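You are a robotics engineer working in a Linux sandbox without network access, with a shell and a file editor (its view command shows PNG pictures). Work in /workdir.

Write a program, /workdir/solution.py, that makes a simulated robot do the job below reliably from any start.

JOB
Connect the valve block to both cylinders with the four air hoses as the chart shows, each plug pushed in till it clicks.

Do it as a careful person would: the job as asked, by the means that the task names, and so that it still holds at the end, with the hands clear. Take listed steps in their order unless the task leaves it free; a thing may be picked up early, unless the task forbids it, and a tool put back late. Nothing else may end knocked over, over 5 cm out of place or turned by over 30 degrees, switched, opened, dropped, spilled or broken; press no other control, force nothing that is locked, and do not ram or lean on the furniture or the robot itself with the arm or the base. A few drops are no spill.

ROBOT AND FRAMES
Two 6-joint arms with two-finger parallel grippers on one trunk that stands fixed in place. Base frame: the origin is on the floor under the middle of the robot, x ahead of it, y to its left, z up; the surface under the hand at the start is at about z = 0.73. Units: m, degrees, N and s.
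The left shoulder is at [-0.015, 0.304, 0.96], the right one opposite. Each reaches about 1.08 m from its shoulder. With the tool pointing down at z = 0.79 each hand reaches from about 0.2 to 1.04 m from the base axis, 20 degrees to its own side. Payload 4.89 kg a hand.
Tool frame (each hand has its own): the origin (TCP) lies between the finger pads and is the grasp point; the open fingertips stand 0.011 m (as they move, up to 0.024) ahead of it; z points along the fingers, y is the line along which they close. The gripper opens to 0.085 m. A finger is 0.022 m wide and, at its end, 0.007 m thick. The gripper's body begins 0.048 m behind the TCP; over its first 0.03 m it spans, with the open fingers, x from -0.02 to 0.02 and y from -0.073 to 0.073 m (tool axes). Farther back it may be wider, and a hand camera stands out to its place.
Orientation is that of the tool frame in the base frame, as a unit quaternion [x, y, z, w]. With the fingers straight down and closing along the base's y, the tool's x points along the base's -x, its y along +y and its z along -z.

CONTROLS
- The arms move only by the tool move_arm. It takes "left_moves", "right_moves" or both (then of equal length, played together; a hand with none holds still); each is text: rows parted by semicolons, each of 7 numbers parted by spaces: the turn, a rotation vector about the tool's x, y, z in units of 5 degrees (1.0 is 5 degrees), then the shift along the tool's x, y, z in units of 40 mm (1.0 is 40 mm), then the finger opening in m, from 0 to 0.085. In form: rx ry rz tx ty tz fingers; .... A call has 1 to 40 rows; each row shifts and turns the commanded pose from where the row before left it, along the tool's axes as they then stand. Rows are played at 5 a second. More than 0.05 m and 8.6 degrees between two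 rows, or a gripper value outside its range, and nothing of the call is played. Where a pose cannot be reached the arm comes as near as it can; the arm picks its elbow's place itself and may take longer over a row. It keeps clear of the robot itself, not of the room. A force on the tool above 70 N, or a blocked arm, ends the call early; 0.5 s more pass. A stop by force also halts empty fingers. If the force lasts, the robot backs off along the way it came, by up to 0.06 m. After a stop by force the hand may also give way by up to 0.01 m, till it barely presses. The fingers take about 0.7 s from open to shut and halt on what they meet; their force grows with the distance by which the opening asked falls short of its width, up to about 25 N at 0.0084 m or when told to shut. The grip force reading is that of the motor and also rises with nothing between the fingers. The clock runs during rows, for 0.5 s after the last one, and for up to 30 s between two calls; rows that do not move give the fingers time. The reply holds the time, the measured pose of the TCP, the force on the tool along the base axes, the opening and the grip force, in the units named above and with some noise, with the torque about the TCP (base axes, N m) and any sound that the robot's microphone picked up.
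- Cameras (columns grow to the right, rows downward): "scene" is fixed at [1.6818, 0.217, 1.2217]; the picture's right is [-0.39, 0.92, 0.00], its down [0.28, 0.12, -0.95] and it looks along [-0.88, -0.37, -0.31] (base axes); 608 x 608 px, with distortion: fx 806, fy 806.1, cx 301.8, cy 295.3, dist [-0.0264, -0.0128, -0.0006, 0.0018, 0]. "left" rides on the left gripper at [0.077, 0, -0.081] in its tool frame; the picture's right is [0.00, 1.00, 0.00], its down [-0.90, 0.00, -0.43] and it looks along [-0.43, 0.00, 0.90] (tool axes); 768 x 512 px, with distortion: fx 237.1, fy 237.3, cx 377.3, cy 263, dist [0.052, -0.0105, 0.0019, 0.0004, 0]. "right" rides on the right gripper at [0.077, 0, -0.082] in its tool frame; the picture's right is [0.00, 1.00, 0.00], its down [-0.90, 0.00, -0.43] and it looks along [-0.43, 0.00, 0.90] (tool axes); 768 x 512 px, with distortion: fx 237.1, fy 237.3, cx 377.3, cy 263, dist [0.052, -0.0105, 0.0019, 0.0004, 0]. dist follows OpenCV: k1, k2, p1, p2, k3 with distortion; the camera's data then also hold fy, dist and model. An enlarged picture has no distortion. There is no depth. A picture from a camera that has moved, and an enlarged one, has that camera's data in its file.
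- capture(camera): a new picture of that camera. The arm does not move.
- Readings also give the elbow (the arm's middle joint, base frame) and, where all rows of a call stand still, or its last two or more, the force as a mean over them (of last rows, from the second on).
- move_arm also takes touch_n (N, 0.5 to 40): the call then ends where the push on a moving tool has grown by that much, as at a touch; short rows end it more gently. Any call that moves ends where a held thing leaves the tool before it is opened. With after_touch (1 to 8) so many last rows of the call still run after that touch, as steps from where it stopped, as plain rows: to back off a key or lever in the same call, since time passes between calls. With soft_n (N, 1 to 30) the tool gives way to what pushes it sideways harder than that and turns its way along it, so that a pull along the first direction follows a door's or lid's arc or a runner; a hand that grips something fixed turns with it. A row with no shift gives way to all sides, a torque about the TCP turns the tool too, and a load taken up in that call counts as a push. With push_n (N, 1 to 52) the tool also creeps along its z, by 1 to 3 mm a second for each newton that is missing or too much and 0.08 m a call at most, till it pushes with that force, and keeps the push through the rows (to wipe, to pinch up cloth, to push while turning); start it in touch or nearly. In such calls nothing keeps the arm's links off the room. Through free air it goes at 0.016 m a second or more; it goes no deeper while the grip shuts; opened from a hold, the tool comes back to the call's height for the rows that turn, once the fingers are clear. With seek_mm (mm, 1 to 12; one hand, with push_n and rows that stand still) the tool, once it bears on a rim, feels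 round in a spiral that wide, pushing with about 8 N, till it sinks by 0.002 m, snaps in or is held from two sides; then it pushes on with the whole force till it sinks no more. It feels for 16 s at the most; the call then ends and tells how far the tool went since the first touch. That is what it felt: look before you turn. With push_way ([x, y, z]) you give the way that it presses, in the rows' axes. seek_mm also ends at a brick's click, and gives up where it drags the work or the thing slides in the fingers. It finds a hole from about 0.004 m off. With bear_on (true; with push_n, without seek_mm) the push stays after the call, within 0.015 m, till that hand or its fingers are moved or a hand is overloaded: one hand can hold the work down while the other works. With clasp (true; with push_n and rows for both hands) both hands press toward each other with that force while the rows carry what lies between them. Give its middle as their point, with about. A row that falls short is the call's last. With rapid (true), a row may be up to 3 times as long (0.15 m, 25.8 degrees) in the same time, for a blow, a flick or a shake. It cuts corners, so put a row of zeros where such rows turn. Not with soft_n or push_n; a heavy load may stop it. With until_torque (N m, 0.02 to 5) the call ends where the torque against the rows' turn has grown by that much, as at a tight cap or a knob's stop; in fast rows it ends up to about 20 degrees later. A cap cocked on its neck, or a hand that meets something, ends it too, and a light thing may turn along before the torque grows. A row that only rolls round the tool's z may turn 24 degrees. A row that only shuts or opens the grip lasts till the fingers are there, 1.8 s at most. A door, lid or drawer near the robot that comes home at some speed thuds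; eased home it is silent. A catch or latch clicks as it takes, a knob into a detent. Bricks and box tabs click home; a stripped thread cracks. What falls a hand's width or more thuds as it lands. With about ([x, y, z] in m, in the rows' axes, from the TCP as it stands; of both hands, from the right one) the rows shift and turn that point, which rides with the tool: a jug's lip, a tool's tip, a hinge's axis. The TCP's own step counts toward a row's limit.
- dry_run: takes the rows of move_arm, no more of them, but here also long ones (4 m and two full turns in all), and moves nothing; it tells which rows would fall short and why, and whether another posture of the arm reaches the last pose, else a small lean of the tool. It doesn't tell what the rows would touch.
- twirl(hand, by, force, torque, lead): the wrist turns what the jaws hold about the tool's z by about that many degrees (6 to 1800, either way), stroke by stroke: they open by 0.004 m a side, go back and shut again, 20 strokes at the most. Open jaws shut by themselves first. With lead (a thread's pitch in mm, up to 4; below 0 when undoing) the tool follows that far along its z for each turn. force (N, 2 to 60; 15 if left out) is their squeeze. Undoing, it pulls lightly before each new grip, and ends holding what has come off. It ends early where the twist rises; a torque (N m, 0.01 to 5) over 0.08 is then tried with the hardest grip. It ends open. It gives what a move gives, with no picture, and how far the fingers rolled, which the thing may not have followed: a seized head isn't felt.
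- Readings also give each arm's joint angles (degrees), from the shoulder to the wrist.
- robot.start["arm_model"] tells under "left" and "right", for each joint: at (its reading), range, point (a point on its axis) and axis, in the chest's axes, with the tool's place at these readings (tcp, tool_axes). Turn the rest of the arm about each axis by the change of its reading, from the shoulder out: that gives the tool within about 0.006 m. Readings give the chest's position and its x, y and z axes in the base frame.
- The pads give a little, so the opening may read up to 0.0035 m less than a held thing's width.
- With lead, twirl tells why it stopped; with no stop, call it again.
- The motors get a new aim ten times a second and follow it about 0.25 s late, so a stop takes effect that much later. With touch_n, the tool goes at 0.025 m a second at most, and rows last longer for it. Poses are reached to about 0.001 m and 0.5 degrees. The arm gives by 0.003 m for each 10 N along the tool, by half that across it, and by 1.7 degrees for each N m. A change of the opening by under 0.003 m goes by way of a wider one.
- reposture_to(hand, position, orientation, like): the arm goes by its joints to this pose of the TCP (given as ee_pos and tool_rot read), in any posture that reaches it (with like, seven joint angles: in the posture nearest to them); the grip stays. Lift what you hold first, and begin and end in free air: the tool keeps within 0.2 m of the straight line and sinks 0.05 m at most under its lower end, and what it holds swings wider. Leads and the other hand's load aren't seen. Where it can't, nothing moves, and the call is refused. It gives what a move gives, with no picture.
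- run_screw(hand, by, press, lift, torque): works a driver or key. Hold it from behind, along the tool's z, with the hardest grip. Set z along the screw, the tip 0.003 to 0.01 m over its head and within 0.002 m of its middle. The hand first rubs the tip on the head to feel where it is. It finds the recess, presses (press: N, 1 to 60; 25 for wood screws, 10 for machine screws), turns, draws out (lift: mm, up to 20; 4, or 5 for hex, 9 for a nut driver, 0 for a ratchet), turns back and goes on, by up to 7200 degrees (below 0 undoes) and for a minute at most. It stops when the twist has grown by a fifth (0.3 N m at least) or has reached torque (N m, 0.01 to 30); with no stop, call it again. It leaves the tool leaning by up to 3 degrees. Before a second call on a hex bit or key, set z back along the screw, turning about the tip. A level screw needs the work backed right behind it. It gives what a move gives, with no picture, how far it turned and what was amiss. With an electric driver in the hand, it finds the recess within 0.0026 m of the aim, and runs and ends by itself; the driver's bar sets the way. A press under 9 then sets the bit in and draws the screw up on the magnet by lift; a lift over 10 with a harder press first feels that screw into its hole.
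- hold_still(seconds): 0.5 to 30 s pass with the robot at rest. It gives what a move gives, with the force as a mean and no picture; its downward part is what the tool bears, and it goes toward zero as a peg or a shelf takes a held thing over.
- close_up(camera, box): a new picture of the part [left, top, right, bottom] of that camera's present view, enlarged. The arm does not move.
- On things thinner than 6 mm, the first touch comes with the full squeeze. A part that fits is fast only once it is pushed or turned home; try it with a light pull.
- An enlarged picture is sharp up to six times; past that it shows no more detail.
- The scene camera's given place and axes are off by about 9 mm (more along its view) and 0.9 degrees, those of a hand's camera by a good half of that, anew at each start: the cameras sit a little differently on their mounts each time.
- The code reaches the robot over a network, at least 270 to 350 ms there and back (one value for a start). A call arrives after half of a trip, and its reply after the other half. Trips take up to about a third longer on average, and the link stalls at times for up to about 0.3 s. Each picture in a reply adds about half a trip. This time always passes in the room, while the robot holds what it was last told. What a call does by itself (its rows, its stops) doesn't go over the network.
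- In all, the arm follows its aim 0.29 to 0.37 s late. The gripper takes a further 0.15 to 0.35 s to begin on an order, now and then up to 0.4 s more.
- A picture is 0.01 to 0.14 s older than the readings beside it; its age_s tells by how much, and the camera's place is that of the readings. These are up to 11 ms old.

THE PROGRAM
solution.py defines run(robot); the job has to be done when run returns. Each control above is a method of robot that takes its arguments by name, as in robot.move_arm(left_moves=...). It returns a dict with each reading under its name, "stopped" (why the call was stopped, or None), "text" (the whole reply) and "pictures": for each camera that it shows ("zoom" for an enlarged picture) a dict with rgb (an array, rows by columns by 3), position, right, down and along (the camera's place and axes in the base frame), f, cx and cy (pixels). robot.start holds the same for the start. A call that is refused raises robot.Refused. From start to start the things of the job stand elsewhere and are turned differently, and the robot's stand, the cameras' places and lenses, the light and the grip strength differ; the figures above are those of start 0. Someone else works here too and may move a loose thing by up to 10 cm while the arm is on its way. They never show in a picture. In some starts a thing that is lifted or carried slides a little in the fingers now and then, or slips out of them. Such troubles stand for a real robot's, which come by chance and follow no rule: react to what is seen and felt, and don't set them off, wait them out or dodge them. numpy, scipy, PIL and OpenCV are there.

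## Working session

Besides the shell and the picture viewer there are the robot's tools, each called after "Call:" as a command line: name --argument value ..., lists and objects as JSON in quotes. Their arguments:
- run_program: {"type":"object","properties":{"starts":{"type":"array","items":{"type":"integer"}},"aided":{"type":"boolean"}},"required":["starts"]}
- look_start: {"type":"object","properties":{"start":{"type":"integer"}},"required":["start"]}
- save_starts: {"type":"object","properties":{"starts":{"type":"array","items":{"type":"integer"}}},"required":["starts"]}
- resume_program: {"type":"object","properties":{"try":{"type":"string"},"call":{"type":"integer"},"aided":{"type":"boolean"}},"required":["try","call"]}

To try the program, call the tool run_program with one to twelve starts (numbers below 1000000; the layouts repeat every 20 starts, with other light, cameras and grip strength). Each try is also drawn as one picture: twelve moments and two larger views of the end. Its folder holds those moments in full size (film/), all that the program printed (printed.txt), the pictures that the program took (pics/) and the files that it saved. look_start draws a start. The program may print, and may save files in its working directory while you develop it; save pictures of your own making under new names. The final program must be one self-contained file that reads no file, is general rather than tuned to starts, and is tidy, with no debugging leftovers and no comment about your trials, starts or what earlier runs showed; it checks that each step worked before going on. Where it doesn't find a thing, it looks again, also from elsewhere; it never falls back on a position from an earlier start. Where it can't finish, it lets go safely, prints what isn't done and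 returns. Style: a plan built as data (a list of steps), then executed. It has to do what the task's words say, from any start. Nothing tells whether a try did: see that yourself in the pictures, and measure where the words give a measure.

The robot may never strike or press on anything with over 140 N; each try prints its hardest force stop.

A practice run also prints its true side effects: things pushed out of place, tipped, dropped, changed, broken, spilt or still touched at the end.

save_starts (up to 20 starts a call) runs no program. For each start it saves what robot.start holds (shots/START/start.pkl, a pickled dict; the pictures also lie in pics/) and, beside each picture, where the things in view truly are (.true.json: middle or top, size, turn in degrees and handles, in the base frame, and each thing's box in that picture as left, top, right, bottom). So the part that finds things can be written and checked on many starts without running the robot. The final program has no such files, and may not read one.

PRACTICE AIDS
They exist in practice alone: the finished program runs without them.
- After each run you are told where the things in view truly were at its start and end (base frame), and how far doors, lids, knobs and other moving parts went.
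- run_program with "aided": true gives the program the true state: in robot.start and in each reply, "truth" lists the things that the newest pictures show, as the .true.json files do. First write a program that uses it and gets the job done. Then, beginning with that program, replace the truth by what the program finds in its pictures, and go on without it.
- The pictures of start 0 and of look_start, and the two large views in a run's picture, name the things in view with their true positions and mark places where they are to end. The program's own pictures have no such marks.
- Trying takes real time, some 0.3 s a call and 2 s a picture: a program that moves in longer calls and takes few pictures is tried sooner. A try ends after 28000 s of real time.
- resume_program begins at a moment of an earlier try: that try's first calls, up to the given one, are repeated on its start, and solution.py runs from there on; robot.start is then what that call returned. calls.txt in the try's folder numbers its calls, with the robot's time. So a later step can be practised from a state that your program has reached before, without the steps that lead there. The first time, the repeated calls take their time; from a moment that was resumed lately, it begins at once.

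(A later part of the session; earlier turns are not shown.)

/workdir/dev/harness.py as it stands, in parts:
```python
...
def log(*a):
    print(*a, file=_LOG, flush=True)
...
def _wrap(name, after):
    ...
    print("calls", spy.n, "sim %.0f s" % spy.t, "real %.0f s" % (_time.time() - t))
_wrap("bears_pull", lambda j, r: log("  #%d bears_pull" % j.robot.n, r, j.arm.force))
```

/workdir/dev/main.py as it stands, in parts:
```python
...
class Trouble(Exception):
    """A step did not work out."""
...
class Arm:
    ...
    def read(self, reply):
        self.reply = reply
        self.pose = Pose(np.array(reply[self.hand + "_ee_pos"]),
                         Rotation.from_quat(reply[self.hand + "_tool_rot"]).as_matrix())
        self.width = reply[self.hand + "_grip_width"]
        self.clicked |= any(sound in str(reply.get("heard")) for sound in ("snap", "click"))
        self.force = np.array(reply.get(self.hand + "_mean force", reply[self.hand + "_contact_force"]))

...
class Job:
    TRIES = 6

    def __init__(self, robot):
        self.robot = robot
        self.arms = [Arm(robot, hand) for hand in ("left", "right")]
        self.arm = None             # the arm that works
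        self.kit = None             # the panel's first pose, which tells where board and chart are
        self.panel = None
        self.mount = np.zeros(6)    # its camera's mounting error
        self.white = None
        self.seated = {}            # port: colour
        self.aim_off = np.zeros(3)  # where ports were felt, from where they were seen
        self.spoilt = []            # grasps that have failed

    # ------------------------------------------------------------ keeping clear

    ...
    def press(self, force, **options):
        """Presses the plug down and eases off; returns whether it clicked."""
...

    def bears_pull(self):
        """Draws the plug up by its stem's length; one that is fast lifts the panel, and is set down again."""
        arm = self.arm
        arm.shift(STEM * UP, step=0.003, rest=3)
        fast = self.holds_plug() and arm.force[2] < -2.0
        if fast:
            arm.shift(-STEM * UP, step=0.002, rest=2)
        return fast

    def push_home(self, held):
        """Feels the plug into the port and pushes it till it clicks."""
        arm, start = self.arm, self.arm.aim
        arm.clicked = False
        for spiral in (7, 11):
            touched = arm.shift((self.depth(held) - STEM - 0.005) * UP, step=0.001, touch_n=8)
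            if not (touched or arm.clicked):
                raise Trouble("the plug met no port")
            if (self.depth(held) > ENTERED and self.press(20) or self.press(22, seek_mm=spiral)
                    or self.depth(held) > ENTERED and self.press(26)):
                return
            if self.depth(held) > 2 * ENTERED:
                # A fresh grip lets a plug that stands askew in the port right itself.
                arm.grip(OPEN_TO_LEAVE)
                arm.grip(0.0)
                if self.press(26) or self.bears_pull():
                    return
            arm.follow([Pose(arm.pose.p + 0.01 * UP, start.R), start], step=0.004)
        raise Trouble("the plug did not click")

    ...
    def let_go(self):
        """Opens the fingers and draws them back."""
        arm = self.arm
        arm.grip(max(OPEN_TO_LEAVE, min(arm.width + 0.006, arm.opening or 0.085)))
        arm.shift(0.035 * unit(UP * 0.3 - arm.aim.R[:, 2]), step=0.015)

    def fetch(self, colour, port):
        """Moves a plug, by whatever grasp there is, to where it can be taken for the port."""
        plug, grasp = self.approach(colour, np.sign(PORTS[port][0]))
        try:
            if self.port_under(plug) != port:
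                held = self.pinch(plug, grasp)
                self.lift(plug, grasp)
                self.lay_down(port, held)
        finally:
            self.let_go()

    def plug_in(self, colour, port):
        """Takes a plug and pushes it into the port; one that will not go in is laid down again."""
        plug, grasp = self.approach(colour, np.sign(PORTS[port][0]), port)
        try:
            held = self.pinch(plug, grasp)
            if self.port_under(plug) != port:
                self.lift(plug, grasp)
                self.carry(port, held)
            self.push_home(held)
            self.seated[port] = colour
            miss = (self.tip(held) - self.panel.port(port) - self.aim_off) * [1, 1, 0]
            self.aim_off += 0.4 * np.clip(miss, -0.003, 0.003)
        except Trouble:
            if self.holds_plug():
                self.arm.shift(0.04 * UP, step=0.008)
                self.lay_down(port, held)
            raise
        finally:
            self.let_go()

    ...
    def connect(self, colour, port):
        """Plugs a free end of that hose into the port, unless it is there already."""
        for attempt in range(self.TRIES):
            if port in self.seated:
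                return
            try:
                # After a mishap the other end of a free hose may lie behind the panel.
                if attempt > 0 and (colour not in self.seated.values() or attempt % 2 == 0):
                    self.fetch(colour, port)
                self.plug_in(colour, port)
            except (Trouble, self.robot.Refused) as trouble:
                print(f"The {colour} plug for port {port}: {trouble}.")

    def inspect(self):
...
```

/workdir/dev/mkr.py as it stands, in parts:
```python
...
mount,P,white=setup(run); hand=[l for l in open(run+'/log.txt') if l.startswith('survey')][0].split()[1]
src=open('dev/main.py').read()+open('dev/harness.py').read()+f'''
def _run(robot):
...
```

Call:
run_program --starts '[31]' --aided true

```text
start 31: the program ran to its end; ended at 10263 s after 4124 calls; force stops 0; side effects: none; picture: runs/025_start31/film.png
truly, at the start (base frame, m): red air hose middle [0.716, 0.389, 0.744]; red hose plug middle [0.809, 0.487, 0.747], turned 161.0 degrees; red hose plug middle [0.623, 0.29, 0.747], turned -55.0 degrees; blue air hose middle [0.683, 0.419, 0.744]; blue hose plug middle [0.776, 0.518, 0.747], turned -54.0 degrees; blue hose plug middle [0.59, 0.321, 0.747], turned 175.0 degrees; yellow air hose middle [0.437, 0.157, 0.744]; yellow hose plug middle [0.529, 0.256, 0.747], turned -174.0 degrees; yellow hose plug middle [0.344, 0.058, 0.747], turned -54.0 degrees; white air hose middle [0.469, 0.126, 0.744]; white hose plug middle [0.562, 0.225, 0.747], turned -48.0 degrees; white hose plug middle [0.377, 0.028, 0.747], turned 151.0 degrees; hose chart middle [0.769, 0.044, 0.903], turned -133.0 degrees; hose kit board middle [0.628, 0.225, 0.735], turned -133.0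 degrees; valve panel middle [0.67, 0.185, 0.762], turned -133.0 degrees
truly, at the end (base frame, m): red air hose middle [0.728, 0.424, 0.745]; red hose plug middle [0.637, 0.373, 0.747], turned 5.0 degrees; red hose plug middle [0.815, 0.475, 0.747], turned 6.0 degrees; blue air hose middle [0.695, 0.419, 0.747]; blue hose plug middle [0.787, 0.484, 0.747], turned 178.0 degrees; blue hose plug middle [0.571, 0.37, 0.738], turned -68.0 degrees; yellow air hose middle [0.428, 0.155, 0.745]; yellow hose plug middle [0.38, 0.05, 0.747], turned -60.0 degrees; yellow hose plug middle [0.483, 0.243, 0.747], turned 85.0 degrees; white air hose middle [0.504, 0.077, 0.754]; white hose plug middle [0.527, 0.197, 0.75], turned -89.0 degrees; white hose plug middle [0.442, 0.053, 0.75], turned -177.0 degrees; hose kit board middle [0.63, 0.224, 0.735], turned -133.0 degrees; valve panel middle [0.679, 0.161, 0.762], turned -137.0 degrees; hose chart middle [0.769, 0.044, 0.903], turned -133.0 degrees
Not done: red hose in port A, red hose in port 1, white hose in port C, white hose in port 4, blue hose in port B, blue hose in port 2, yellow hose in port D, yellow hose in port 3
calls 4124 sim 10263 s real 18238 s
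```

```bash
cd /workdir; cp dev/main.py solution.py; head -60 runs/025_start31/log.txt | cut -c1-220; grep bears_pull runs/025_start31/log.txt | head -40
```

```text
survey left mount [-3.7 -8.  -2.5] [ 3.8  4.3 -8.7] origin [670.1 184.9 784.8] yaw 46.69 white [184.1 189.8 189.3]
  #13 track 8 7 by [0. 0.] 0.00 at [0. 0.] 0.00 err [ 0.  -0.2]
  #15 track 8 8 by [0. 0.] 0.00 at [0. 0.] 0.00 err [ 0.  -0.2]
    truth [(([311., 106., -38.]), ([100,  -3,   0])), (([ 48., 106., -38.]), ([-100,    0,    0]))]
  #15 loose red ['[ 47. 106. -37.]', '[313. 106. -37.]']
  #16 look [313.4 105.6 -37.9] ax[ 99  -2 -14] err[ 2.  -0.7 -0.2] ang 8 tilt 82/90 misfit 0.3 hose 0.62
  #18 look [312.5 105.7 -37.2] ax[100   0   0] err[ 1.2 -0.6  0.6] ang 2 tilt 90/90 misfit 0.5 hose 0.60
  #20 look [312.4 105.7 -37.3] ax[100   0   0] err[ 1.  -0.6  0.4] ang 2 tilt 90/90 misfit 0.5 hose 0.55
  #20 grasp lean 45 roll 0 open 0.030
  #22 took [-2.1  0.  23.4] lean 45.2 w 0.0142
  #24 hover 0 w 0.0142
  #25 track 4 4 by [0. 0.] 0.00 at [0. 0.] 0.00 err [ 0.  -0.2]
  #26 carried w 0.0142
   #27 move_arm {'touch_n': 8} the force on the tool changed by as much as was asked; the commanded p heard: None [] F [0.7, -0.3, 0.0]
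  #27 depth 9.3
   #28 move_arm {'push_n': 20}  heard: snap [] F [-4.7, 3.4, 19.9]
   #29 move_arm {'push_n': 1}  heard: None [] F [1.0, 4.0, 2.8]
  #29 pressed False [-1.2  2.7  3.9]
   #30 move_arm {'push_n': 22, 'seek_mm': 7} it sank and bears again, or is held from two side heard: None [[-0.0015, 0.001, -0.0009]] F [-0.7, 0.2, 1.6]
   #31 move_arm {'push_n': 1}  heard: None [] F [-0.6, 0.2, -0.3]
  #31 pressed False [ 0.2 -0.   1. ]
  #31 depth 14.4
   #32 move_arm {'push_n': 26}  heard: None [] F [-1.8, -1.6, 25.8]
   #33 move_arm {'push_n': 1}  heard: None [] F [0.3, 0.1, 1.1]
  #33 pressed False [ 0.3 -1.   5. ]
  #33 depth 14.7
   #36 move_arm {'push_n': 26}  heard: None [] F [-1.8, -0.9, 25.2]
   #37 move_arm {'push_n': 1}  heard: None [] F [3.5, -0.9, 1.4]
  #37 pressed False [ 1.4 -1.2  5. ]
   #38 move_arm {}  heard: pop [] F [0.5, 0.8, -0.5]
  #38 bears_pull False [-0.1  0.4 -0.1]
   #40 move_arm {'touch_n': 8} the force on the tool changed by as much as was asked; the commanded p heard: None [] F [1.8, -0.7, 0.6]
  #40 depth 11.1
   #41 move_arm {'push_n': 20}  heard: snap [] F [-1.4, -0.6, 18.2]
   #42 move_arm {'push_n': 1}  heard: None [] F [0.6, -0.2, 0.3]
  #42 pressed False [ 0.6 -0.6  3.5]
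   #43 move_arm {'push_n': 22, 'seek_mm': 11} it sank and bears again, or is held from two side heard: None [[-0.0024, 0.0001, -0.0013]] F [-0.6, 0.3, 1.5]
   #44 move_arm {'push_n': 1}  heard: None [] F [1.0, -0.2, -0.3]
  #44 pressed False [0.5 0.1 1.2]
  #44 depth 16.2
   #45 move_arm {'push_n': 26}  heard: None [] F [-4.9, -0.7, 26.7]
   #46 move_arm {'push_n': 1}  heard: None [] F [0.9, -0.1, 0.9]
  #46 pressed False [-0.3 -0.4  4.6]
  #46 depth 16.2
   #49 move_arm {'push_n': 26}  heard: None [] F [-1.3, -1.3, 26.9]
   #50 move_arm {'push_n': 1}  heard: None [] F [0.4, -0.3, 0.6]
  #50 pressed False [ 0.6 -0.7  4.7]
   #51 move_arm {}  heard: pop [] F [0.8, 0.0, 0.7]
  #51 bears_pull False [-0.2  0.   0.2]
   #55 MOVED blue air hose [8. 3. 0.]
  #56 laid down
  #58 TROUBLE in plug_in the plug did not click
The red plug for port A: the plug did not click.
  #60 track 7 8 by [0. 0.] 0.00 at [0. 0.] 0.00 err [ 0.  -0.2]
  #62 track 8 8 by [0. 0.] 0.00 at [0. 0.] 0.00 err [ 0.  -0.2]
    truth [(([297., 114., -38.]), ([97, 23,  0])), (([ 50., 168., -38.]), ([-100,   -4,    0]))]
  #62 loose red ['[299. 113. -38.]', '[ 49. 167. -37.]']
  #63 look [299.  112.5 -39.2] ax[98 22 -2] err[ 2.2 -1.1 -1.4] ang 1 tilt 89/90 misfit 0.5 hose 0.61
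  #65 look [298.  112.6 -37. ] ax[98 22  0] err[ 1.1 -1.   0.8] ang 0 tilt 90/90 misfit 0.5 hose 0.57
  #67 look [297.8 112.7 -37. ] ax[97 22  0] err[ 0.9 -0.9  0.7] ang 0 tilt 90/90 misfit 0.5 hose 0.53
  #38 bears_pull False [-0.1  0.4 -0.1]
  #51 bears_pull False [-0.2  0.   0.2]
  #100 bears_pull False [-0.2 -0.1 -0.4]
  #113 bears_pull False [-0.   0.  -0.2]
  #164 bears_pull False [-0.3  0.2 -0.1]
  #175 bears_pull False [-0.2 -0.  -0.2]
  #226 bears_pull False [-0.1  0.  -0.2]
  #237 bears_pull False [ 0.1  0.1 -0.6]
  #286 bears_pull False [ 0.1 -0.1 -0.3]
  #299 bears_pull False [ 0.1 -0.1 -0.2]
  #348 bears_pull False [-0.1  0.  -0.3]
  #359 bears_pull False [ 0.2  0.  -0. ]
  #393 bears_pull False [-0.1  0.1 -0.2]
  #404 bears_pull False [ 0.3  0.1 -0.1]
  #455 bears_pull False [ 0.4  2.1 -0.4]
  #466 bears_pull False [ 0.3 -0.1 -0. ]
  #517 bears_pull False [-0.4  0.3 -0.5]
  #528 bears_pull False [ 0.2 -0.3 -0.2]
  #579 bears_pull False [1.6 1.9 0. ]
  #590 bears_pull False [-0.   0.1 -0.2]
  #641 bears_pull False [-0.1  0.1 -0.2]
  #654 bears_pull False [ 0.1  0.  -0.3]
  #705 bears_pull False [-0.1 -0.  -0.1]
  #718 bears_pull False [ 0.1  0.  -0.1]
  #750 bears_pull False [ 0.4 -0.2 -0.2]
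  #763 bears_pull False [ 0.  -0.1 -0.2]
  #814 bears_pull False [-0.1  0.  -0.2]
  #825 bears_pull False [-0.2  0.  -0. ]
  #876 bears_pull False [-0.   0.1 -0.4]
  #887 bears_pull False [-0.1  0.1  0. ]
  #936 bears_pull False [ 0.1  0.3 -0.3]
  #949 bears_pull False [-0.1  0.4 -0.1]
  #1000 bears_pull False [ 0.  -0.1 -0.2]
  #1011 bears_pull False [-0.   0.1 -0.1]
  #1062 bears_pull False [0.1 0.1 0.1]
  #1075 bears_pull False [ 0.1 -0.1 -0. ]
  #1107 bears_pull False [ 0.1  0.  -0.3]
  #1120 bears_pull False [-0.1 -0.1 -0.1]
  #1169 bears_pull False [ 0.1 -0.2 -0.1]
  #1182 bears_pull False [-0.  -0.1 -0.1]
```

```bash
cd /workdir; grep -h -o "heard: [a-zA-Z ,;]*" runs/01[3-9]*/log.txt runs/02[0-4]*/log.txt | sort | uniq -c; grep -n "heard: pop" runs/01[3-9]*/log.txt runs/02[0-4]*/log.txt | cut -c1-200 | head; python3 - <<'E'
p='dev/main.py'; s=open(p).read()
a=s.index('    def bears_pull(self):'); b=s.index('    def push_home(self, held):')
s=s[:a]+s[b:]
s=s.replace("if self.press(26) or self.bears_pull():","if self.press(26):")
open(p,'w').write(s)
h=open('dev/harness.py').read()
h=h.replace('''_wrap("bears_pull", lambda j, r: log("  #%d bears_pull" % j.robot.n, r, j.arm.force))\n''','')
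open('dev/harness.py','w').write(h)
E
cp dev/main.py solution.py; grep -h -o "heard: [a-zA-Z ,;]*" runs/025*/log.txt | sort | uniq -c; grep -m3 -B3 -A3 "laid down" runs/025_start31/log.txt | cut -c1-200; tail -3 runs/025_start31/calls.txt | cut -c1-200
```

```text
    465 heard: None 
      1 heard: pop 
    263 heard: snap 
      3 heard: thud 
runs/014_start12/log.txt:32:   #70 move_arm {}  heard: pop [] F [-0.5, 0.3, 1.4]
    919 heard: None 
    119 heard: pop 
    119 heard: snap 
   #51 move_arm {}  heard: pop [] F [0.8, 0.0, 0.7]
  #51 bears_pull False [-0.2  0.   0.2]
   #55 MOVED blue air hose [8. 3. 0.]
  #56 laid down
  #58 TROUBLE in plug_in the plug did not click
The red plug for port A: the plug did not click.
  #60 track 7 8 by [0. 0.] 0.00 at [0. 0.] 0.00 err [ 0.  -0.2]
--
  #67 look [297.8 112.7 -37. ] ax[97 22  0] err[ 0.9 -0.9  0.7] ang 0 tilt 90/90 misfit 0.5 hose 0.53
  #67 grasp lean 45 roll 0 open 0.030
  #69 took [-2.7  0.  22.6] lean 44.8 w 0.0142
  #73 laid down
  #77 track 7 6 by [0. 0.] 0.00 at [0. 0.] 0.00 err [ 0.  -0.2]
  #79 track 8 8 by [0. 0.] 0.00 at [0. 0.] 0.00 err [ 0.  -0.2]
    truth [(([298., 114., -38.]), ([97, 23,  0])), (([ 52., 178., -38.]), ([-100,    3,    0]))]
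--
   #113 move_arm {}  heard: pop [] F [0.0, -0.7, -0.6]
  #113 bears_pull False [-0.   0.  -0.2]
   #115 MOVED blue air hose [ 7. -5.  0.]
  #118 laid down
  #120 TROUBLE in plug_in the plug did not click
The red plug for port A: the plug did not click.
  #122 track 8 7 by [-1.2 -1.1] -0.31 at [-1.2 -1.1] -0.31 err [0.2 0.1]
4122 10260.5 s move_arm
4123 10260.8 s capture
4124 10263.3 s move_arm
```

```bash
cd /workdir; python3 - <<'E'
p='dev/main.py'; s=open(p).read()
def rep(a,b):
    global s
    assert s.count(a)==1,(a,s.count(a)); s=s.replace(a,b)
rep('''        self.clicked |= any(sound in str(reply.get("heard")) for sound in ("snap", "click"))
''','''        heard = str(reply.get("heard"))    # a plug snaps in and pops out
        self.clicked = (self.clicked or "snap" in heard or "click" in heard) and "pop" not in heard
''')
rep('''            self.push_home(held)
            self.seated[port] = colour
''','''            self.push_home(held)
''')
rep('''            raise
        finally:
            self.let_go()

''','''            raise
        finally:
            self.let_go()
        if not self.arm.clicked:
            raise Trouble("the plug came out again")
        self.seated[port] = colour

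''')
rep('''    TRIES = 6
''','''    TRIES = 6       # for one plug in one round
    PATIENCE = 18   # failed tries in all
''')
rep('''        self.spoilt = []            # grasps that have failed
''','''        self.spoilt = []            # grasps that have failed
        self.mishaps = 0
''')
rep('''            if port in self.seated:
                return
            try:
                # After''','''            if port in self.seated or self.mishaps >= self.PATIENCE:
                return
            try:
                # After''')
rep('''                print(f"The {colour} plug for port {port}: {trouble}.")
''','''                self.mishaps += 1
                print(f"The {colour} plug for port {port}: {trouble}.")
''')
rep('''        self.arm = None             # the arm that works
''','''        self.arm = None             # the arm that works
        self.start_pose = None      # its pose when the first pictures were taken
''')
rep('''        self.white = None
''','''        self.white = None           # what white looks like to that camera
''')
open(p,'w').write(s)
E
sed -n '/    def press/,/    def lay_down/p;/    def plug_in/,/the steps of the plan/p' dev/main.py; grep -n "start_pose" dev/main.py; cp dev/main.py solution.py; python3 -c "import solution"
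```

```text
    def press(self, force, **options):
        """Presses the plug down and eases off; returns whether it clicked."""
        arm = self.arm
        down = list(arm.pose.R.T @ -UP)
        arm.play([[0] * 6] * 6, push_n=force, push_way=down, **options)
        if self.holds_plug():
            arm.play([[0] * 6] * 7, push_n=1, push_way=down)
        if not arm.clicked:
            self.check_grip()
        return arm.clicked

    def push_home(self, held):
        """Feels the plug into the port and pushes it till it clicks."""
        arm, start = self.arm, self.arm.aim
        arm.clicked = False
        for spiral in (7, 11):
            touched = arm.shift((self.depth(held) - STEM - 0.005) * UP, step=0.001, touch_n=8)
            if not (touched or arm.clicked):
                raise Trouble("the plug met no port")
            if (self.depth(held) > ENTERED and self.press(20) or self.press(22, seek_mm=spiral)
                    or self.depth(held) > ENTERED and self.press(26)):
                return
            if self.depth(held) > 2 * ENTERED:
                # A fresh grip lets a plug that stands askew in the port right itself.
                arm.grip(OPEN_TO_LEAVE)
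                arm.grip(0.0)
                if self.press(26):
                    return
            arm.follow([Pose(arm.pose.p + 0.01 * UP, start.R), start], step=0.004)
        raise Trouble("the plug did not click")

    def lay_down(self, port, held):
    def plug_in(self, colour, port):
        """Takes a plug and pushes it into the port; one that will not go in is laid down again."""
        plug, grasp = self.approach(colour, np.sign(PORTS[port][0]), port)
        try:
            held = self.pinch(plug, grasp)
            if self.port_under(plug) != port:
                self.lift(plug, grasp)
                self.carry(port, held)
            self.push_home(held)
            miss = (self.tip(held) - self.panel.port(port) - self.aim_off) * [1, 1, 0]
            self.aim_off += 0.4 * np.clip(miss, -0.003, 0.003)
        except Trouble:
            if self.holds_plug():
                self.arm.shift(0.04 * UP, step=0.008)
                self.lay_down(port, held)
            raise
        finally:
            self.let_go()
        if not self.arm.clicked:
            raise Trouble("the plug came out again")
        self.seated[port] = colour

    # ------------------------------------------------------------ the steps of the plan
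573:        self.start_pose = None      # its pose when the first pictures were taken
658:        origin = self.start_pose
1017:        self.start_pose = self.arm.pose
```

Call:
run_program --starts '[2000,2001,2002,2003,2004,2005,2006,2007,2008,2009,2010,2011]'

```text
start 2000: the program ran to its end; ended at 386 s after 176 calls; force stops 0; side effects: none; picture: runs/026_start2000/film.png
truly, at the start (base frame, m): red air hose middle [0.825, -0.243, 0.744]; red hose plug middle [0.961, -0.238, 0.747], turned 116.0 degrees; red hose plug middle [0.69, -0.248, 0.747], turned -100.0 degrees; blue air hose middle [0.824, -0.198, 0.744]; blue hose plug middle [0.959, -0.193, 0.747], turned -99.0 degrees; blue hose plug middle [0.688, -0.203, 0.747], turned 130.0 degrees; yellow air hose middle [0.464, -0.211, 0.744]; yellow hose plug middle [0.599, -0.206, 0.747], turned 142.0 degrees; yellow hose plug middle [0.328, -0.216, 0.747], turned -99.0 degrees; white air hose middle [0.465, -0.256, 0.744]; white hose plug middle [0.601, -0.251, 0.747], turned -93.0 degrees; white hose plug middle [0.33, -0.261, 0.747], turned 107.0 degrees; hose chart middle [0.604, -0.535, 0.903], turned 180.0 degrees; valve panel middle [0.649, -0.355, 0.762], turned -178.0 degrees; hose kit board middle [0.647, -0.297, 0.735], turned -178.0 degrees
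truly, at the end (base frame, m): red air hose middle [0.772, -0.359, 0.852]; red hose plug middle [0.801, -0.392, 0.794], turned -88.0 degrees; red hose plug middle [0.704, -0.358, 0.794], turned 143.0 degrees; blue air hose middle [0.745, -0.33, 0.835]; blue hose plug middle [0.799, -0.338, 0.794], turned -89.0 degrees; blue hose plug middle [0.668, -0.36, 0.794], turned 139.0 degrees; yellow air hose middle [0.57, -0.357, 0.861]; yellow hose plug middle [0.632, -0.361, 0.793], turned -38.0 degrees; yellow hose plug middle [0.499, -0.349, 0.794], turned 95.0 degrees; white air hose middle [0.558, -0.386, 0.864]; white hose plug middle [0.596, -0.362, 0.794], turned -10.0 degrees; white hose plug middle [0.501, -0.403, 0.794], turned 95.0 degrees; hose kit board middle [0.647, -0.297, 0.735], turned -178.0 degrees; valve panel middle [0.65, -0.355, 0.762], turned -178.0 degrees; hose chart middle [0.604, -0.535, 0.903], turned 180.0 degrees
All four hoses are connected.

start 2001: the program ran to its end; ended at 368 s after 176 calls; force stops 0; side effects: none; picture: runs/026_start2001/film.png
truly, at the start (base frame, m): red air hose middle [0.75, 0.401, 0.744]; red hose plug middle [0.845, 0.498, 0.747], turned 160.0 degrees; red hose plug middle [0.655, 0.304, 0.747], turned -56.0 degrees; blue air hose middle [0.718, 0.433, 0.744]; blue hose plug middle [0.812, 0.53, 0.747], turned -55.0 degrees; blue hose plug middle [0.623, 0.336, 0.747], turned 174.0 degrees; yellow air hose middle [0.466, 0.175, 0.744]; yellow hose plug middle [0.561, 0.272, 0.747], turned -175.0 degrees; yellow hose plug middle [0.372, 0.078, 0.747], turned -55.0 degrees; white air hose middle [0.499, 0.144, 0.744]; white hose plug middle [0.593, 0.241, 0.747], turned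 -49.0 degrees; white hose plug middle [0.404, 0.047, 0.747], turned 150.0 degrees; hose chart middle [0.816, 0.078, 0.903], turned -136.0 degrees; valve panel middle [0.7, 0.199, 0.762], turned -134.0 degrees; hose kit board middle [0.659, 0.239, 0.735], turned -134.0 degrees
truly, at the end (base frame, m): red air hose middle [0.787, 0.247, 0.865]; red hose plug middle [0.835, 0.277, 0.794], turned -46.0 degrees; red hose plug middle [0.742, 0.234, 0.794], turned 70.0 degrees; blue air hose middle [0.757, 0.257, 0.861]; blue hose plug middle [0.796, 0.314, 0.794], turned -45.0 degrees; blue hose plug middle [0.716, 0.208, 0.793], turned 90.0 degrees; yellow air hose middle [0.644, 0.142, 0.861]; yellow hose plug middle [0.691, 0.182, 0.794], turned 3.0 degrees; yellow hose plug middle [0.587, 0.099, 0.794], turned 139.0 degrees; white air hose middle [0.654, 0.112, 0.864]; white hose plug middle [0.666, 0.156, 0.794], turned 12.0 degrees; white hose plug middle [0.626, 0.062, 0.794], turned 135.0 degrees; hose kit board middle [0.659, 0.239, 0.735], turned -134.0 degrees; valve panel middle [0.7, 0.199, 0.762], turned -134.0 degrees; hose chart middle [0.816, 0.078, 0.903], turned -136.0 degrees
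All four hoses are connected.

start 2002: the program ran to its end; ended at 389 s after 176 calls; force stops 0; side effects: none; picture: runs/026_start2002/film.png
truly, at the start (base frame, m): red air hose middle [0.718, 0.397, 0.744]; red hose plug middle [0.808, 0.498, 0.747], turned 163.0 degrees; red hose plug middle [0.629, 0.295, 0.747], turned -53.0 degrees; blue air hose middle [0.685, 0.426, 0.744]; blue hose plug middle [0.774, 0.528, 0.747], turned -52.0 degrees; blue hose plug middle [0.595, 0.324, 0.747], turned 177.0 degrees; yellow air hose middle [0.447, 0.155, 0.744]; yellow hose plug middle [0.537, 0.257, 0.747], turned -172.0 degrees; yellow hose plug middle [0.358, 0.053, 0.747], turned -52.0 degrees; white air hose middle [0.481, 0.126, 0.744]; white hose plug middle [0.57, 0.228, 0.747], turned -46.0 degrees; white hose plug middle [0.392, 0.024, 0.747], turned 153.0 degrees; hose chart middle [0.82, 0.083, 0.903], turned -134.0 degrees; valve panel middle [0.68, 0.191, 0.762], turned -131.0 degrees; hose kit board middle [0.636, 0.229, 0.735], turned -131.0 degrees
truly, at the end (base frame, m): red air hose middle [0.763, 0.244, 0.865]; red hose plug middle [0.81, 0.276, 0.794], turned -41.0 degrees; red hose plug middle [0.719, 0.228, 0.794], turned 85.0 degrees; blue air hose middle [0.734, 0.252, 0.861]; blue hose plug middle [0.77, 0.312, 0.794], turned -42.0 degrees; blue hose plug middle [0.695, 0.201, 0.793], turned 95.0 degrees; yellow air hose middle [0.628, 0.131, 0.861]; yellow hose plug middle [0.672, 0.174, 0.793], turned 3.0 degrees; yellow hose plug middle [0.572, 0.086, 0.794], turned 141.0 degrees; white air hose middle [0.639, 0.104, 0.864]; white hose plug middle [0.648, 0.147, 0.794], turned 20.0 degrees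; white hose plug middle [0.613, 0.05, 0.794], turned 141.0 degrees; hose kit board middle [0.636, 0.229, 0.735], turned -131.0 degrees; valve panel middle [0.68, 0.191, 0.762], turned -131.0 degrees; hose chart middle [0.82, 0.083, 0.903], turned -134.0 degrees
All four hoses are connected.

start 2003: the program ran to its end; ended at 371 s after 176 calls; force stops 0; side effects: none; picture: runs/026_start2003/film.png
truly, at the start (base frame, m): red air hose middle [0.74, 0.378, 0.744]; red hose plug middle [0.838, 0.471, 0.747], turned 158.0 degrees; red hose plug middle [0.642, 0.284, 0.747], turned -58.0 degrees; blue air hose middle [0.709, 0.41, 0.744]; blue hose plug middle [0.807, 0.504, 0.747], turned -57.0 degrees; blue hose plug middle [0.611, 0.317, 0.747], turned 172.0 degrees; yellow air hose middle [0.449, 0.162, 0.744]; yellow hose plug middle [0.547, 0.255, 0.747], turned -177.0 degrees; yellow hose plug middle [0.351, 0.068, 0.747], turned -57.0 degrees; white air hose middle [0.48, 0.129, 0.744]; white hose plug middle [0.578, 0.223, 0.747], turned -51.0 degrees; white hose plug middle [0.382, 0.036, 0.747], turned 148.0 degrees; hose chart middle [0.794, 0.054, 0.903], turned -134.0 degrees; valve panel middle [0.683, 0.177, 0.762], turned -136.0 degrees; hose kit board middle [0.643, 0.219, 0.735], turned -136.0 degrees
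truly, at the end (base frame, m): red air hose middle [0.771, 0.222, 0.865]; red hose plug middle [0.821, 0.25, 0.794], turned -49.0 degrees; red hose plug middle [0.726, 0.21, 0.794], turned 87.0 degrees; blue air hose middle [0.743, 0.232, 0.861]; blue hose plug middle [0.784, 0.289, 0.794], turned -47.0 degrees; blue hose plug middle [0.7, 0.185, 0.794], turned 94.0 degrees; yellow air hose middle [0.625, 0.122, 0.86]; yellow hose plug middle [0.674, 0.161, 0.793], turned -2.0 degrees; yellow hose plug middle [0.567, 0.082, 0.794], turned 136.0 degrees; white air hose middle [0.634, 0.093, 0.864]; white hose plug middle [0.648, 0.136, 0.794], turned -1.0 degrees; white hose plug middle [0.604, 0.043, 0.794], turned 135.0 degrees; hose kit board middle [0.643, 0.219, 0.735], turned -136.0 degrees; valve panel middle [0.683, 0.177, 0.762], turned -136.0 degrees; hose chart middle [0.794, 0.054, 0.903], turned -134.0 degrees
All four hoses are connected.

start 2004: the program ran to its end; ended at 380 s after 176 calls; force stops 0; side effects: none; picture: runs/026_start2004/film.png
truly, at the start (base frame, m): red air hose middle [0.831, 0.455, 0.744]; red hose plug middle [0.919, 0.558, 0.747], turned 164.0 degrees; red hose plug middle [0.743, 0.352, 0.747], turned -52.0 degrees; blue air hose middle [0.797, 0.484, 0.744]; blue hose plug middle [0.884, 0.587, 0.747], turned -51.0 degrees; blue hose plug middle [0.709, 0.381, 0.747], turned 178.0 degrees; yellow air hose middle [0.563, 0.21, 0.744]; yellow hose plug middle [0.651, 0.313, 0.747], turned -171.0 degrees; yellow hose plug middle [0.475, 0.107, 0.747], turned -51.0 degrees; white air hose middle [0.597, 0.181, 0.744]; white hose plug middle [0.685, 0.284, 0.747], turned -45.0 degrees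; white hose plug middle [0.509, 0.078, 0.747], turned 154.0 degrees; hose chart middle [0.867, 0.052, 0.903], turned -137.0 degrees
truly, at the end (base frame, m): red air hose middle [0.877, 0.303, 0.865]; red hose plug middle [0.924, 0.336, 0.794], turned -41.0 degrees; red hose plug middle [0.833, 0.287, 0.794], turned 70.0 degrees; blue air hose middle [0.848, 0.31, 0.861]; blue hose plug middle [0.883, 0.371, 0.794], turned -42.0 degrees; blue hose plug middle [0.81, 0.259, 0.794], turned 95.0 degrees; yellow air hose middle [0.744, 0.188, 0.86]; yellow hose plug middle [0.787, 0.232, 0.794], turned 4.0 degrees; yellow hose plug middle [0.688, 0.143, 0.794], turned 140.0 degrees; white air hose middle [0.754, 0.16, 0.864]; white hose plug middle [0.763, 0.205, 0.794], turned 24.0 degrees; white hose plug middle [0.729, 0.108, 0.793], turned 139.0 degrees; hose kit board middle [0.75, 0.287, 0.735], turned -130.0 degrees; valve panel middle [0.795, 0.249, 0.762], turned -130.0 degrees; hose chart middle [0.867, 0.052, 0.903], turned -137.0 degrees
All four hoses are connected.

start 2005: the program ran to its end; ended at 397 s after 176 calls; force stops 0; side effects: none; picture: runs/026_start2005/film.png
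truly, at the start (base frame, m): red air hose middle [0.821, -0.241, 0.744]; red hose plug middle [0.956, -0.238, 0.747], turned 116.0 degrees; red hose plug middle [0.686, -0.244, 0.747], turned -101.0 degrees; blue air hose middle [0.82, -0.196, 0.744]; blue hose plug middle [0.955, -0.193, 0.747], turned -99.0 degrees; blue hose plug middle [0.684, -0.199, 0.747], turned 129.0 degrees; yellow air hose middle [0.46, -0.204, 0.744]; yellow hose plug middle [0.596, -0.201, 0.747], turned 141.0 degrees; yellow hose plug middle [0.325, -0.208, 0.747], turned -99.0 degrees; white air hose middle [0.461, -0.249, 0.744]; white hose plug middle [0.597, -0.246, 0.747], turned -94.0 degrees; white hose plug middle [0.326, -0.253, 0.747], turned 106.0 degrees; hose chart middle [0.589, -0.515, 0.903], turned -178.0 degrees; hose kit board middle [0.642, -0.293, 0.735], turned -179.0 degrees; valve panel middle [0.644, -0.351, 0.762], turned -179.0 degrees
truly, at the end (base frame, m): red air hose middle [0.767, -0.356, 0.851]; red hose plug middle [0.795, -0.389, 0.794], turned -88.0 degrees; red hose plug middle [0.698, -0.354, 0.794], turned 140.0 degrees; blue air hose middle [0.74, -0.327, 0.835]; blue hose plug middle [0.794, -0.335, 0.794], turned -87.0 degrees; blue hose plug middle [0.662, -0.355, 0.794], turned 139.0 degrees; yellow air hose middle [0.565, -0.352, 0.861]; yellow hose plug middle [0.626, -0.357, 0.794], turned -44.0 degrees; yellow hose plug middle [0.494, -0.343, 0.793], turned 94.0 degrees; white air hose middle [0.55, -0.38, 0.864]; white hose plug middle [0.59, -0.357, 0.794], turned -33.0 degrees; white hose plug middle [0.495, -0.397, 0.794], turned 93.0 degrees; hose kit board middle [0.642, -0.293, 0.735], turned -179.0 degrees; valve panel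 middle [0.644, -0.351, 0.762], turned -179.0 degrees; hose chart middle [0.589, -0.515, 0.903], turned -178.0 degrees
All four hoses are connected.

start 2006: the program ran to its end; ended at 380 s after 176 calls; force stops 0; side effects: none; picture: runs/026_start2006/film.png
truly, at the start (base frame, m): red air hose middle [0.735, 0.409, 0.744]; red hose plug middle [0.832, 0.504, 0.747], turned 159.0 degrees; red hose plug middle [0.638, 0.314, 0.747], turned -58.0 degrees; blue air hose middle [0.704, 0.441, 0.744]; blue hose plug middle [0.801, 0.536, 0.747], turned -56.0 degrees; blue hose plug middle [0.607, 0.346, 0.747], turned 172.0 degrees; yellow air hose middle [0.447, 0.189, 0.744]; yellow hose plug middle [0.543, 0.284, 0.747], turned -176.0 degrees; yellow hose plug middle [0.35, 0.094, 0.747], turned -56.0 degrees; white air hose middle [0.478, 0.157, 0.744]; white hose plug middle [0.575, 0.252, 0.747], turned -51.0 degrees; white hose plug middle [0.381, 0.062, 0.747], turned 149.0 degrees; hose chart middle [0.749, 0.023, 0.903], turned -140.0 degrees; valve panel middle [0.681, 0.207, 0.762], turned -136.0 degrees; hose kit board middle [0.64, 0.249, 0.735], turned -136.0 degrees
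truly, at the end (base frame, m): red air hose middle [0.768, 0.253, 0.865]; red hose plug middle [0.818, 0.282, 0.794], turned -46.0 degrees; red hose plug middle [0.723, 0.241, 0.794], turned 67.0 degrees; blue air hose middle [0.739, 0.264, 0.861]; blue hose plug middle [0.78, 0.321, 0.793], turned -48.0 degrees; blue hose plug middle [0.698, 0.216, 0.794], turned 87.0 degrees; yellow air hose middle [0.624, 0.151, 0.861]; yellow hose plug middle [0.672, 0.191, 0.793], turned -1.0 degrees; yellow hose plug middle [0.566, 0.111, 0.794], turned 135.0 degrees; white air hose middle [0.634, 0.123, 0.864]; white hose plug middle [0.646, 0.166, 0.794], turned 20.0 degrees; white hose plug middle [0.603, 0.072, 0.794], turned 136.0 degrees; hose kit board middle [0.64, 0.249, 0.735], turned -136.0 degrees; valve panel middle [0.681, 0.207, 0.762], turned -136.0 degrees; hose chart middle [0.749, 0.023, 0.903], turned -140.0 degrees
All four hoses are connected.

start 2007: the program ran to its end; ended at 373 s after 176 calls; force stops 0; side effects: none; picture: runs/026_start2007/film.png
truly, at the start (base frame, m): red air hose middle [0.738, 0.391, 0.744]; red hose plug middle [0.839, 0.481, 0.747], turned 156.0 degrees; red hose plug middle [0.636, 0.302, 0.747], turned -61.0 degrees; blue air hose middle [0.708, 0.425, 0.744]; blue hose plug middle [0.809, 0.515, 0.747], turned -59.0 degrees; blue hose plug middle [0.606, 0.335, 0.747], turned 170.0 degrees; yellow air hose middle [0.438, 0.187, 0.744]; yellow hose plug middle [0.54, 0.277, 0.747], turned -179.0 degrees; yellow hose plug middle [0.336, 0.097, 0.747], turned -59.0 degrees; white air hose middle [0.468, 0.153, 0.744]; white hose plug middle [0.569, 0.243, 0.747], turned -54.0 degrees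; white hose plug middle [0.366, 0.063, 0.747], turned 146.0 degrees; hose chart middle [0.741, 0.003, 0.903], turned -132.0 degrees; valve panel middle [0.673, 0.193, 0.762], turned -139.0 degrees; hose kit board middle [0.635, 0.236, 0.735], turned -139.0 degrees
truly, at the end (base frame, m): red air hose middle [0.762, 0.234, 0.865]; red hose plug middle [0.813, 0.261, 0.794], turned -50.0 degrees; red hose plug middle [0.717, 0.225, 0.794], turned 52.0 degrees; blue air hose middle [0.735, 0.246, 0.861]; blue hose plug middle [0.778, 0.301, 0.794], turned -50.0 degrees; blue hose plug middle [0.69, 0.201, 0.794], turned 87.0 degrees; yellow air hose middle [0.614, 0.141, 0.861]; yellow hose plug middle [0.663, 0.177, 0.794], turned -4.0 degrees; yellow hose plug middle [0.553, 0.102, 0.794], turned 133.0 degrees; white air hose middle [0.622, 0.111, 0.864]; white hose plug middle [0.636, 0.153, 0.794], turned 16.0 degrees; white hose plug middle [0.588, 0.062, 0.794], turned 133.0 degrees; hose kit board middle [0.635, 0.236, 0.735], turned -139.0 degrees; valve panel middle [0.673, 0.193, 0.762], turned -139.0 degrees; hose chart middle [0.741, 0.003, 0.903], turned -132.0 degrees
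All four hoses are connected.

start 2008: the program ran to its end; ended at 376 s after 176 calls; force stops 0; side effects: none; picture: runs/026_start2008/film.png
truly, at the start (base frame, m): red air hose middle [0.762, 0.404, 0.744]; red hose plug middle [0.856, 0.501, 0.747], turned 160.0 degrees; red hose plug middle [0.668, 0.307, 0.747], turned -56.0 degrees; blue air hose middle [0.73, 0.435, 0.744]; blue hose plug middle [0.824, 0.533, 0.747], turned -55.0 degrees; blue hose plug middle [0.636, 0.338, 0.747], turned 174.0 degrees; yellow air hose middle [0.48, 0.177, 0.744]; yellow hose plug middle [0.574, 0.274, 0.747], turned -175.0 degrees; yellow hose plug middle [0.385, 0.079, 0.747], turned -55.0 degrees; white air hose middle [0.512, 0.145, 0.744]; white hose plug middle [0.606, 0.243, 0.747], turned -49.0 degrees; white hose plug middle [0.418, 0.048, 0.747], turned 151.0 degrees; hose chart middle [0.821, 0.085, 0.903], turned -134.0 degrees; valve panel middle [0.713, 0.201, 0.762], turned -134.0 degrees
truly, at the end (base frame, m): red air hose middle [0.8, 0.25, 0.865]; red hose plug middle [0.848, 0.28, 0.794], turned -46.0 degrees; red hose plug middle [0.755, 0.236, 0.794], turned 71.0 degrees; blue air hose middle [0.77, 0.259, 0.861]; blue hose plug middle [0.809, 0.317, 0.794], turned -45.0 degrees; blue hose plug middle [0.73, 0.211, 0.794], turned 92.0 degrees; yellow air hose middle [0.658, 0.144, 0.861]; yellow hose plug middle [0.704, 0.185, 0.794], turned 1.0 degrees; yellow hose plug middle [0.601, 0.101, 0.794], turned 137.0 degrees; white air hose middle [0.668, 0.115, 0.864]; white hose plug middle [0.68, 0.159, 0.794], turned 2.0 degrees; white hose plug middle [0.639, 0.064, 0.794], turned 137.0 degrees; hose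 kit board middle [0.672, 0.241, 0.735], turned -134.0 degrees; valve panel middle [0.713, 0.201, 0.762], turned -134.0 degrees; hose chart middle [0.821, 0.085, 0.903], turned -134.0 degrees
All four hoses are connected.

start 2009: the program ran to its end; ended at 371 s after 176 calls; force stops 0; side effects: none; picture: runs/026_start2009/film.png
truly, at the start (base frame, m): red air hose middle [0.722, 0.404, 0.744]; red hose plug middle [0.808, 0.508, 0.747], turned 165.0 degrees; red hose plug middle [0.636, 0.299, 0.747], turned -51.0 degrees; blue air hose middle [0.687, 0.432, 0.744]; blue hose plug middle [0.773, 0.537, 0.747], turned -50.0 degrees; blue hose plug middle [0.601, 0.328, 0.747], turned 179.0 degrees; yellow air hose middle [0.458, 0.154, 0.744]; yellow hose plug middle [0.544, 0.259, 0.747], turned -170.0 degrees; yellow hose plug middle [0.372, 0.05, 0.747], turned -50.0 degrees; white air hose middle [0.493, 0.126, 0.744]; white hose plug middle [0.579, 0.23, 0.747], turned -44.0 degrees; white hose plug middle [0.407, 0.021, 0.747], turned 155.0 degrees; hose chart middle [0.823, 0.075, 0.903], turned -135.0 degrees; valve panel middle [0.689, 0.197, 0.762], turned -129.0 degrees; hose kit board middle [0.645, 0.234, 0.735], turned -129.0 degrees
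truly, at the end (base frame, m): red air hose middle [0.772, 0.252, 0.865]; red hose plug middle [0.818, 0.286, 0.794], turned -42.0 degrees; red hose plug middle [0.728, 0.236, 0.794], turned 70.0 degrees; blue air hose middle [0.742, 0.259, 0.861]; blue hose plug middle [0.776, 0.321, 0.794], turned -41.0 degrees; blue hose plug middle [0.705, 0.208, 0.794], turned 96.0 degrees; yellow air hose middle [0.639, 0.136, 0.861]; yellow hose plug middle [0.682, 0.18, 0.794], turned 5.0 degrees; yellow hose plug middle [0.585, 0.089, 0.794], turned 143.0 degrees; white air hose middle [0.652, 0.108, 0.864]; white hose plug middle [0.659, 0.153, 0.794], turned 16.0 degrees; white hose plug middle [0.627, 0.055, 0.794], turned 142.0 degrees; hose kit board middle [0.645, 0.234, 0.735], turned -129.0 degrees; valve panel middle [0.69, 0.197, 0.762], turned -129.0 degrees; hose chart middle [0.823, 0.075, 0.903], turned -135.0 degrees
All four hoses are connected.

start 2010: the program ran to its end; ended at 384 s after 176 calls; force stops 0; side effects: none; picture: runs/026_start2010/film.png
truly, at the start (base frame, m): red air hose middle [0.718, 0.415, 0.744]; red hose plug middle [0.806, 0.519, 0.747], turned 164.0 degrees; red hose plug middle [0.63, 0.312, 0.747], turned -52.0 degrees; blue air hose middle [0.684, 0.444, 0.744]; blue hose plug middle [0.771, 0.548, 0.747], turned -51.0 degrees; blue hose plug middle [0.596, 0.341, 0.747], turned 178.0 degrees; yellow air hose middle [0.45, 0.17, 0.744]; yellow hose plug middle [0.538, 0.273, 0.747], turned -171.0 degrees; yellow hose plug middle [0.362, 0.067, 0.747], turned -51.0 degrees; white air hose middle [0.485, 0.141, 0.744]; white hose plug middle [0.572, 0.244, 0.747], turned -45.0 degrees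; white hose plug middle [0.397, 0.038, 0.747], turned 154.0 degrees; hose chart middle [0.826, 0.103, 0.903], turned -134.0 degrees; hose kit board middle [0.638, 0.247, 0.735], turned -130.0 degrees; valve panel middle [0.682, 0.21, 0.762], turned -130.0 degrees
truly, at the end (base frame, m): red air hose middle [0.764, 0.264, 0.865]; red hose plug middle [0.811, 0.297, 0.794], turned -41.0 degrees; red hose plug middle [0.721, 0.247, 0.794], turned 79.0 degrees; blue air hose middle [0.735, 0.271, 0.861]; blue hose plug middle [0.77, 0.332, 0.794], turned -43.0 degrees; blue hose plug middle [0.698, 0.22, 0.794], turned 95.0 degrees; yellow air hose middle [0.631, 0.149, 0.861]; yellow hose plug middle [0.674, 0.193, 0.794], turned 4.0 degrees; yellow hose plug middle [0.576, 0.103, 0.794], turned 138.0 degrees; white air hose middle [0.643, 0.122, 0.864]; white hose plug middle [0.651, 0.165, 0.794], turned 24.0 degrees; white hose plug middle [0.617, 0.068, 0.794], turned 141.0 degrees; hose kit board middle [0.638, 0.247, 0.735], turned -130.0 degrees; valve panel middle [0.682, 0.21, 0.762], turned -130.0 degrees; hose chart middle [0.826, 0.103, 0.903], turned -134.0 degrees
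All four hoses are connected.

start 2011: the program ran to its end; ended at 371 s after 176 calls; force stops 0; side effects: none; picture: runs/026_start2011/film.png
truly, at the start (base frame, m): red air hose middle [0.716, 0.389, 0.744]; red hose plug middle [0.809, 0.487, 0.747], turned 161.0 degrees; red hose plug middle [0.623, 0.29, 0.747], turned -55.0 degrees; blue air hose middle [0.683, 0.419, 0.744]; blue hose plug middle [0.776, 0.518, 0.747], turned -54.0 degrees; blue hose plug middle [0.59, 0.321, 0.747], turned 175.0 degrees; yellow air hose middle [0.437, 0.157, 0.744]; yellow hose plug middle [0.529, 0.256, 0.747], turned -174.0 degrees; yellow hose plug middle [0.344, 0.058, 0.747], turned -54.0 degrees; white air hose middle [0.469, 0.126, 0.744]; white hose plug middle [0.562, 0.225, 0.747], turned -48.0 degrees; white hose plug middle [0.377, 0.028, 0.747], turned 151.0 degrees; hose chart middle [0.769, 0.044, 0.903], turned -133.0 degrees; valve panel middle [0.67, 0.185, 0.762], turned -133.0 degrees; hose kit board middle [0.628, 0.225, 0.735], turned -133.0 degrees
truly, at the end (base frame, m): red air hose middle [0.755, 0.235, 0.865]; red hose plug middle [0.804, 0.265, 0.794], turned -46.0 degrees; red hose plug middle [0.711, 0.221, 0.793], turned 86.0 degrees; blue air hose middle [0.726, 0.244, 0.861]; blue hose plug middle [0.764, 0.302, 0.794], turned -44.0 degrees; blue hose plug middle [0.686, 0.194, 0.794], turned 88.0 degrees; yellow air hose middle [0.617, 0.125, 0.861]; yellow hose plug middle [0.662, 0.168, 0.794], turned 15.0 degrees; yellow hose plug middle [0.559, 0.083, 0.794], turned 139.0 degrees; white air hose middle [0.625, 0.098, 0.864]; white hose plug middle [0.637, 0.142, 0.794], turned 6.0 degrees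; white hose plug middle [0.598, 0.047, 0.794], turned 138.0 degrees; hose kit board middle [0.628, 0.225, 0.735], turned -133.0 degrees; valve panel middle [0.67, 0.185, 0.762], turned -133.0 degrees; hose chart middle [0.769, 0.044, 0.903], turned -133.0 degrees
All four hoses are connected.
```

```bash
cd /workdir; cp solution.py dev/main_v4.py; ls runs/026_start2000 runs/026_start2000/film; cat > dev/chk.py <<'E'
# ends: start -> panel x,y,yaw ; red A,1 ; blue B,2 ; yellow 3,D ; white 4,C (as printed)
import numpy as np,sys
P={"A":(0.150,-0.0425),"B":(0.150,0.0115),"C":(-0.150,-0.0425),"D":(-0.150,0.0115),"1":(0.054,-0.0055),"2":(0.018,-0.0055),"3":(-0.018,-0.0055),"4":(-0.054,-0.0055)}
for l in sys.stdin:
    x=list(map(float,l.split())); s,px,py,yaw=x[:4]; pts=np.reshape(x[4:],(8,2))/1000; a=np.radians(yaw+180)
    loc=(pts-np.array([px,py])/1000)@np.array([[np.cos(a),-np.sin(a)],[np.sin(a),np.cos(a)]])
    n=[min(P,key=lambda k:np.linalg.norm(q-P[k])) for q in loc]
    print(int(s),"red",n[0:2],"blue",n[2:4],"yellow",n[4:6],"white",n[6:8],"worst %.1f mm"%(1000*max(np.linalg.norm(q-P[k]) for q,k in zip(loc,n))))
E
python3 dev/chk.py <<'E'
2000 650 -355 -178 801 -392 704 -358 799 -338 668 -360 632 -361 499 -349 596 -362 501 -403
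2001 700 199 -134 835 277 742 234 796 314 716 208 691 182 587 99 666 156 626 62
2002 680 191 -131 810 276 719 228 770 312 695 201 672 174 572 86 648 147 613 50
2003 683 177 -136 821 250 726 210 784 289 700 185 674 161 567 82 648 136 604 43
2004 795 249 -130 924 336 833 287 883 371 810 259 787 232 688 143 763 205 729 108
2005 644 -351 -179 795 -389 698 -354 794 -335 662 -355 626 -357 494 -343 590 -357 495 -397
2006 681 207 -136 818 282 723 241 780 321 698 216 672 191 566 111 646 166 603 72
2007 673 193 -139 813 261 717 225 778 301 690 201 663 177 553 102 636 153 588 62
2008 713 201 -134 848 280 755 236 809 317 730 211 704 185 601 101 680 159 639 64
2009 690 197 -129 818 286 728 236 776 321 705 208 682 180 585 89 659 153 627 55
2010 682 210 -130 811 297 721 247 770 332 698 220 674 193 576 103 651 165 617 68
2011 670 185 -133 804 265 711 221 764 302 686 194 662 168 559 83 637 142 598 47
E
```

```text
runs/026_start2000:
calls.txt
film
film.png
pics
printed.txt
solution.py

runs/026_start2000/film:
00_0s.png
01_21s.png
02_50s.png
03_72s.png
04_97s.png
05_117s.png
06_150s.png
07_178s.png
08_225s.png
09_268s.png
10_336s.png
11_386s.png
2000 red ['A', '1'] blue ['B', '2'] yellow ['3', 'D'] white ['4', 'C'] worst 0.7 mm
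2001 red ['A', '1'] blue ['B', '2'] yellow ['3', 'D'] white ['4', 'C'] worst 0.9 mm
2002 red ['A', '1'] blue ['B', '2'] yellow ['3', 'D'] white ['4', 'C'] worst 1.1 mm
2003 red ['A', '1'] blue ['B', '2'] yellow ['3', 'D'] white ['4', 'C'] worst 1.2 mm
2004 red ['A', '1'] blue ['B', '2'] yellow ['3', 'D'] white ['4', 'C'] worst 2.5 mm
2005 red ['A', '1'] blue ['B', '2'] yellow ['3', 'D'] white ['4', 'C'] worst 1.9 mm
2006 red ['A', '1'] blue ['B', '2'] yellow ['3', 'D'] white ['4', 'C'] worst 1.8 mm
2007 red ['A', '1'] blue ['B', '2'] yellow ['3', 'D'] white ['4', 'C'] worst 2.0 mm
2008 red ['A', '1'] blue ['B', '2'] yellow ['3', 'D'] white ['4', 'C'] worst 1.0 mm
2009 red ['A', '1'] blue ['B', '2'] yellow ['3', 'D'] white ['4', 'C'] worst 2.1 mm
2010 red ['A', '1'] blue ['B', '2'] yellow ['3', 'D'] white ['4', 'C'] worst 1.2 mm
2011 red ['A', '1'] blue ['B', '2'] yellow ['3', 'D'] white ['4', 'C'] worst 1.0 mm
```

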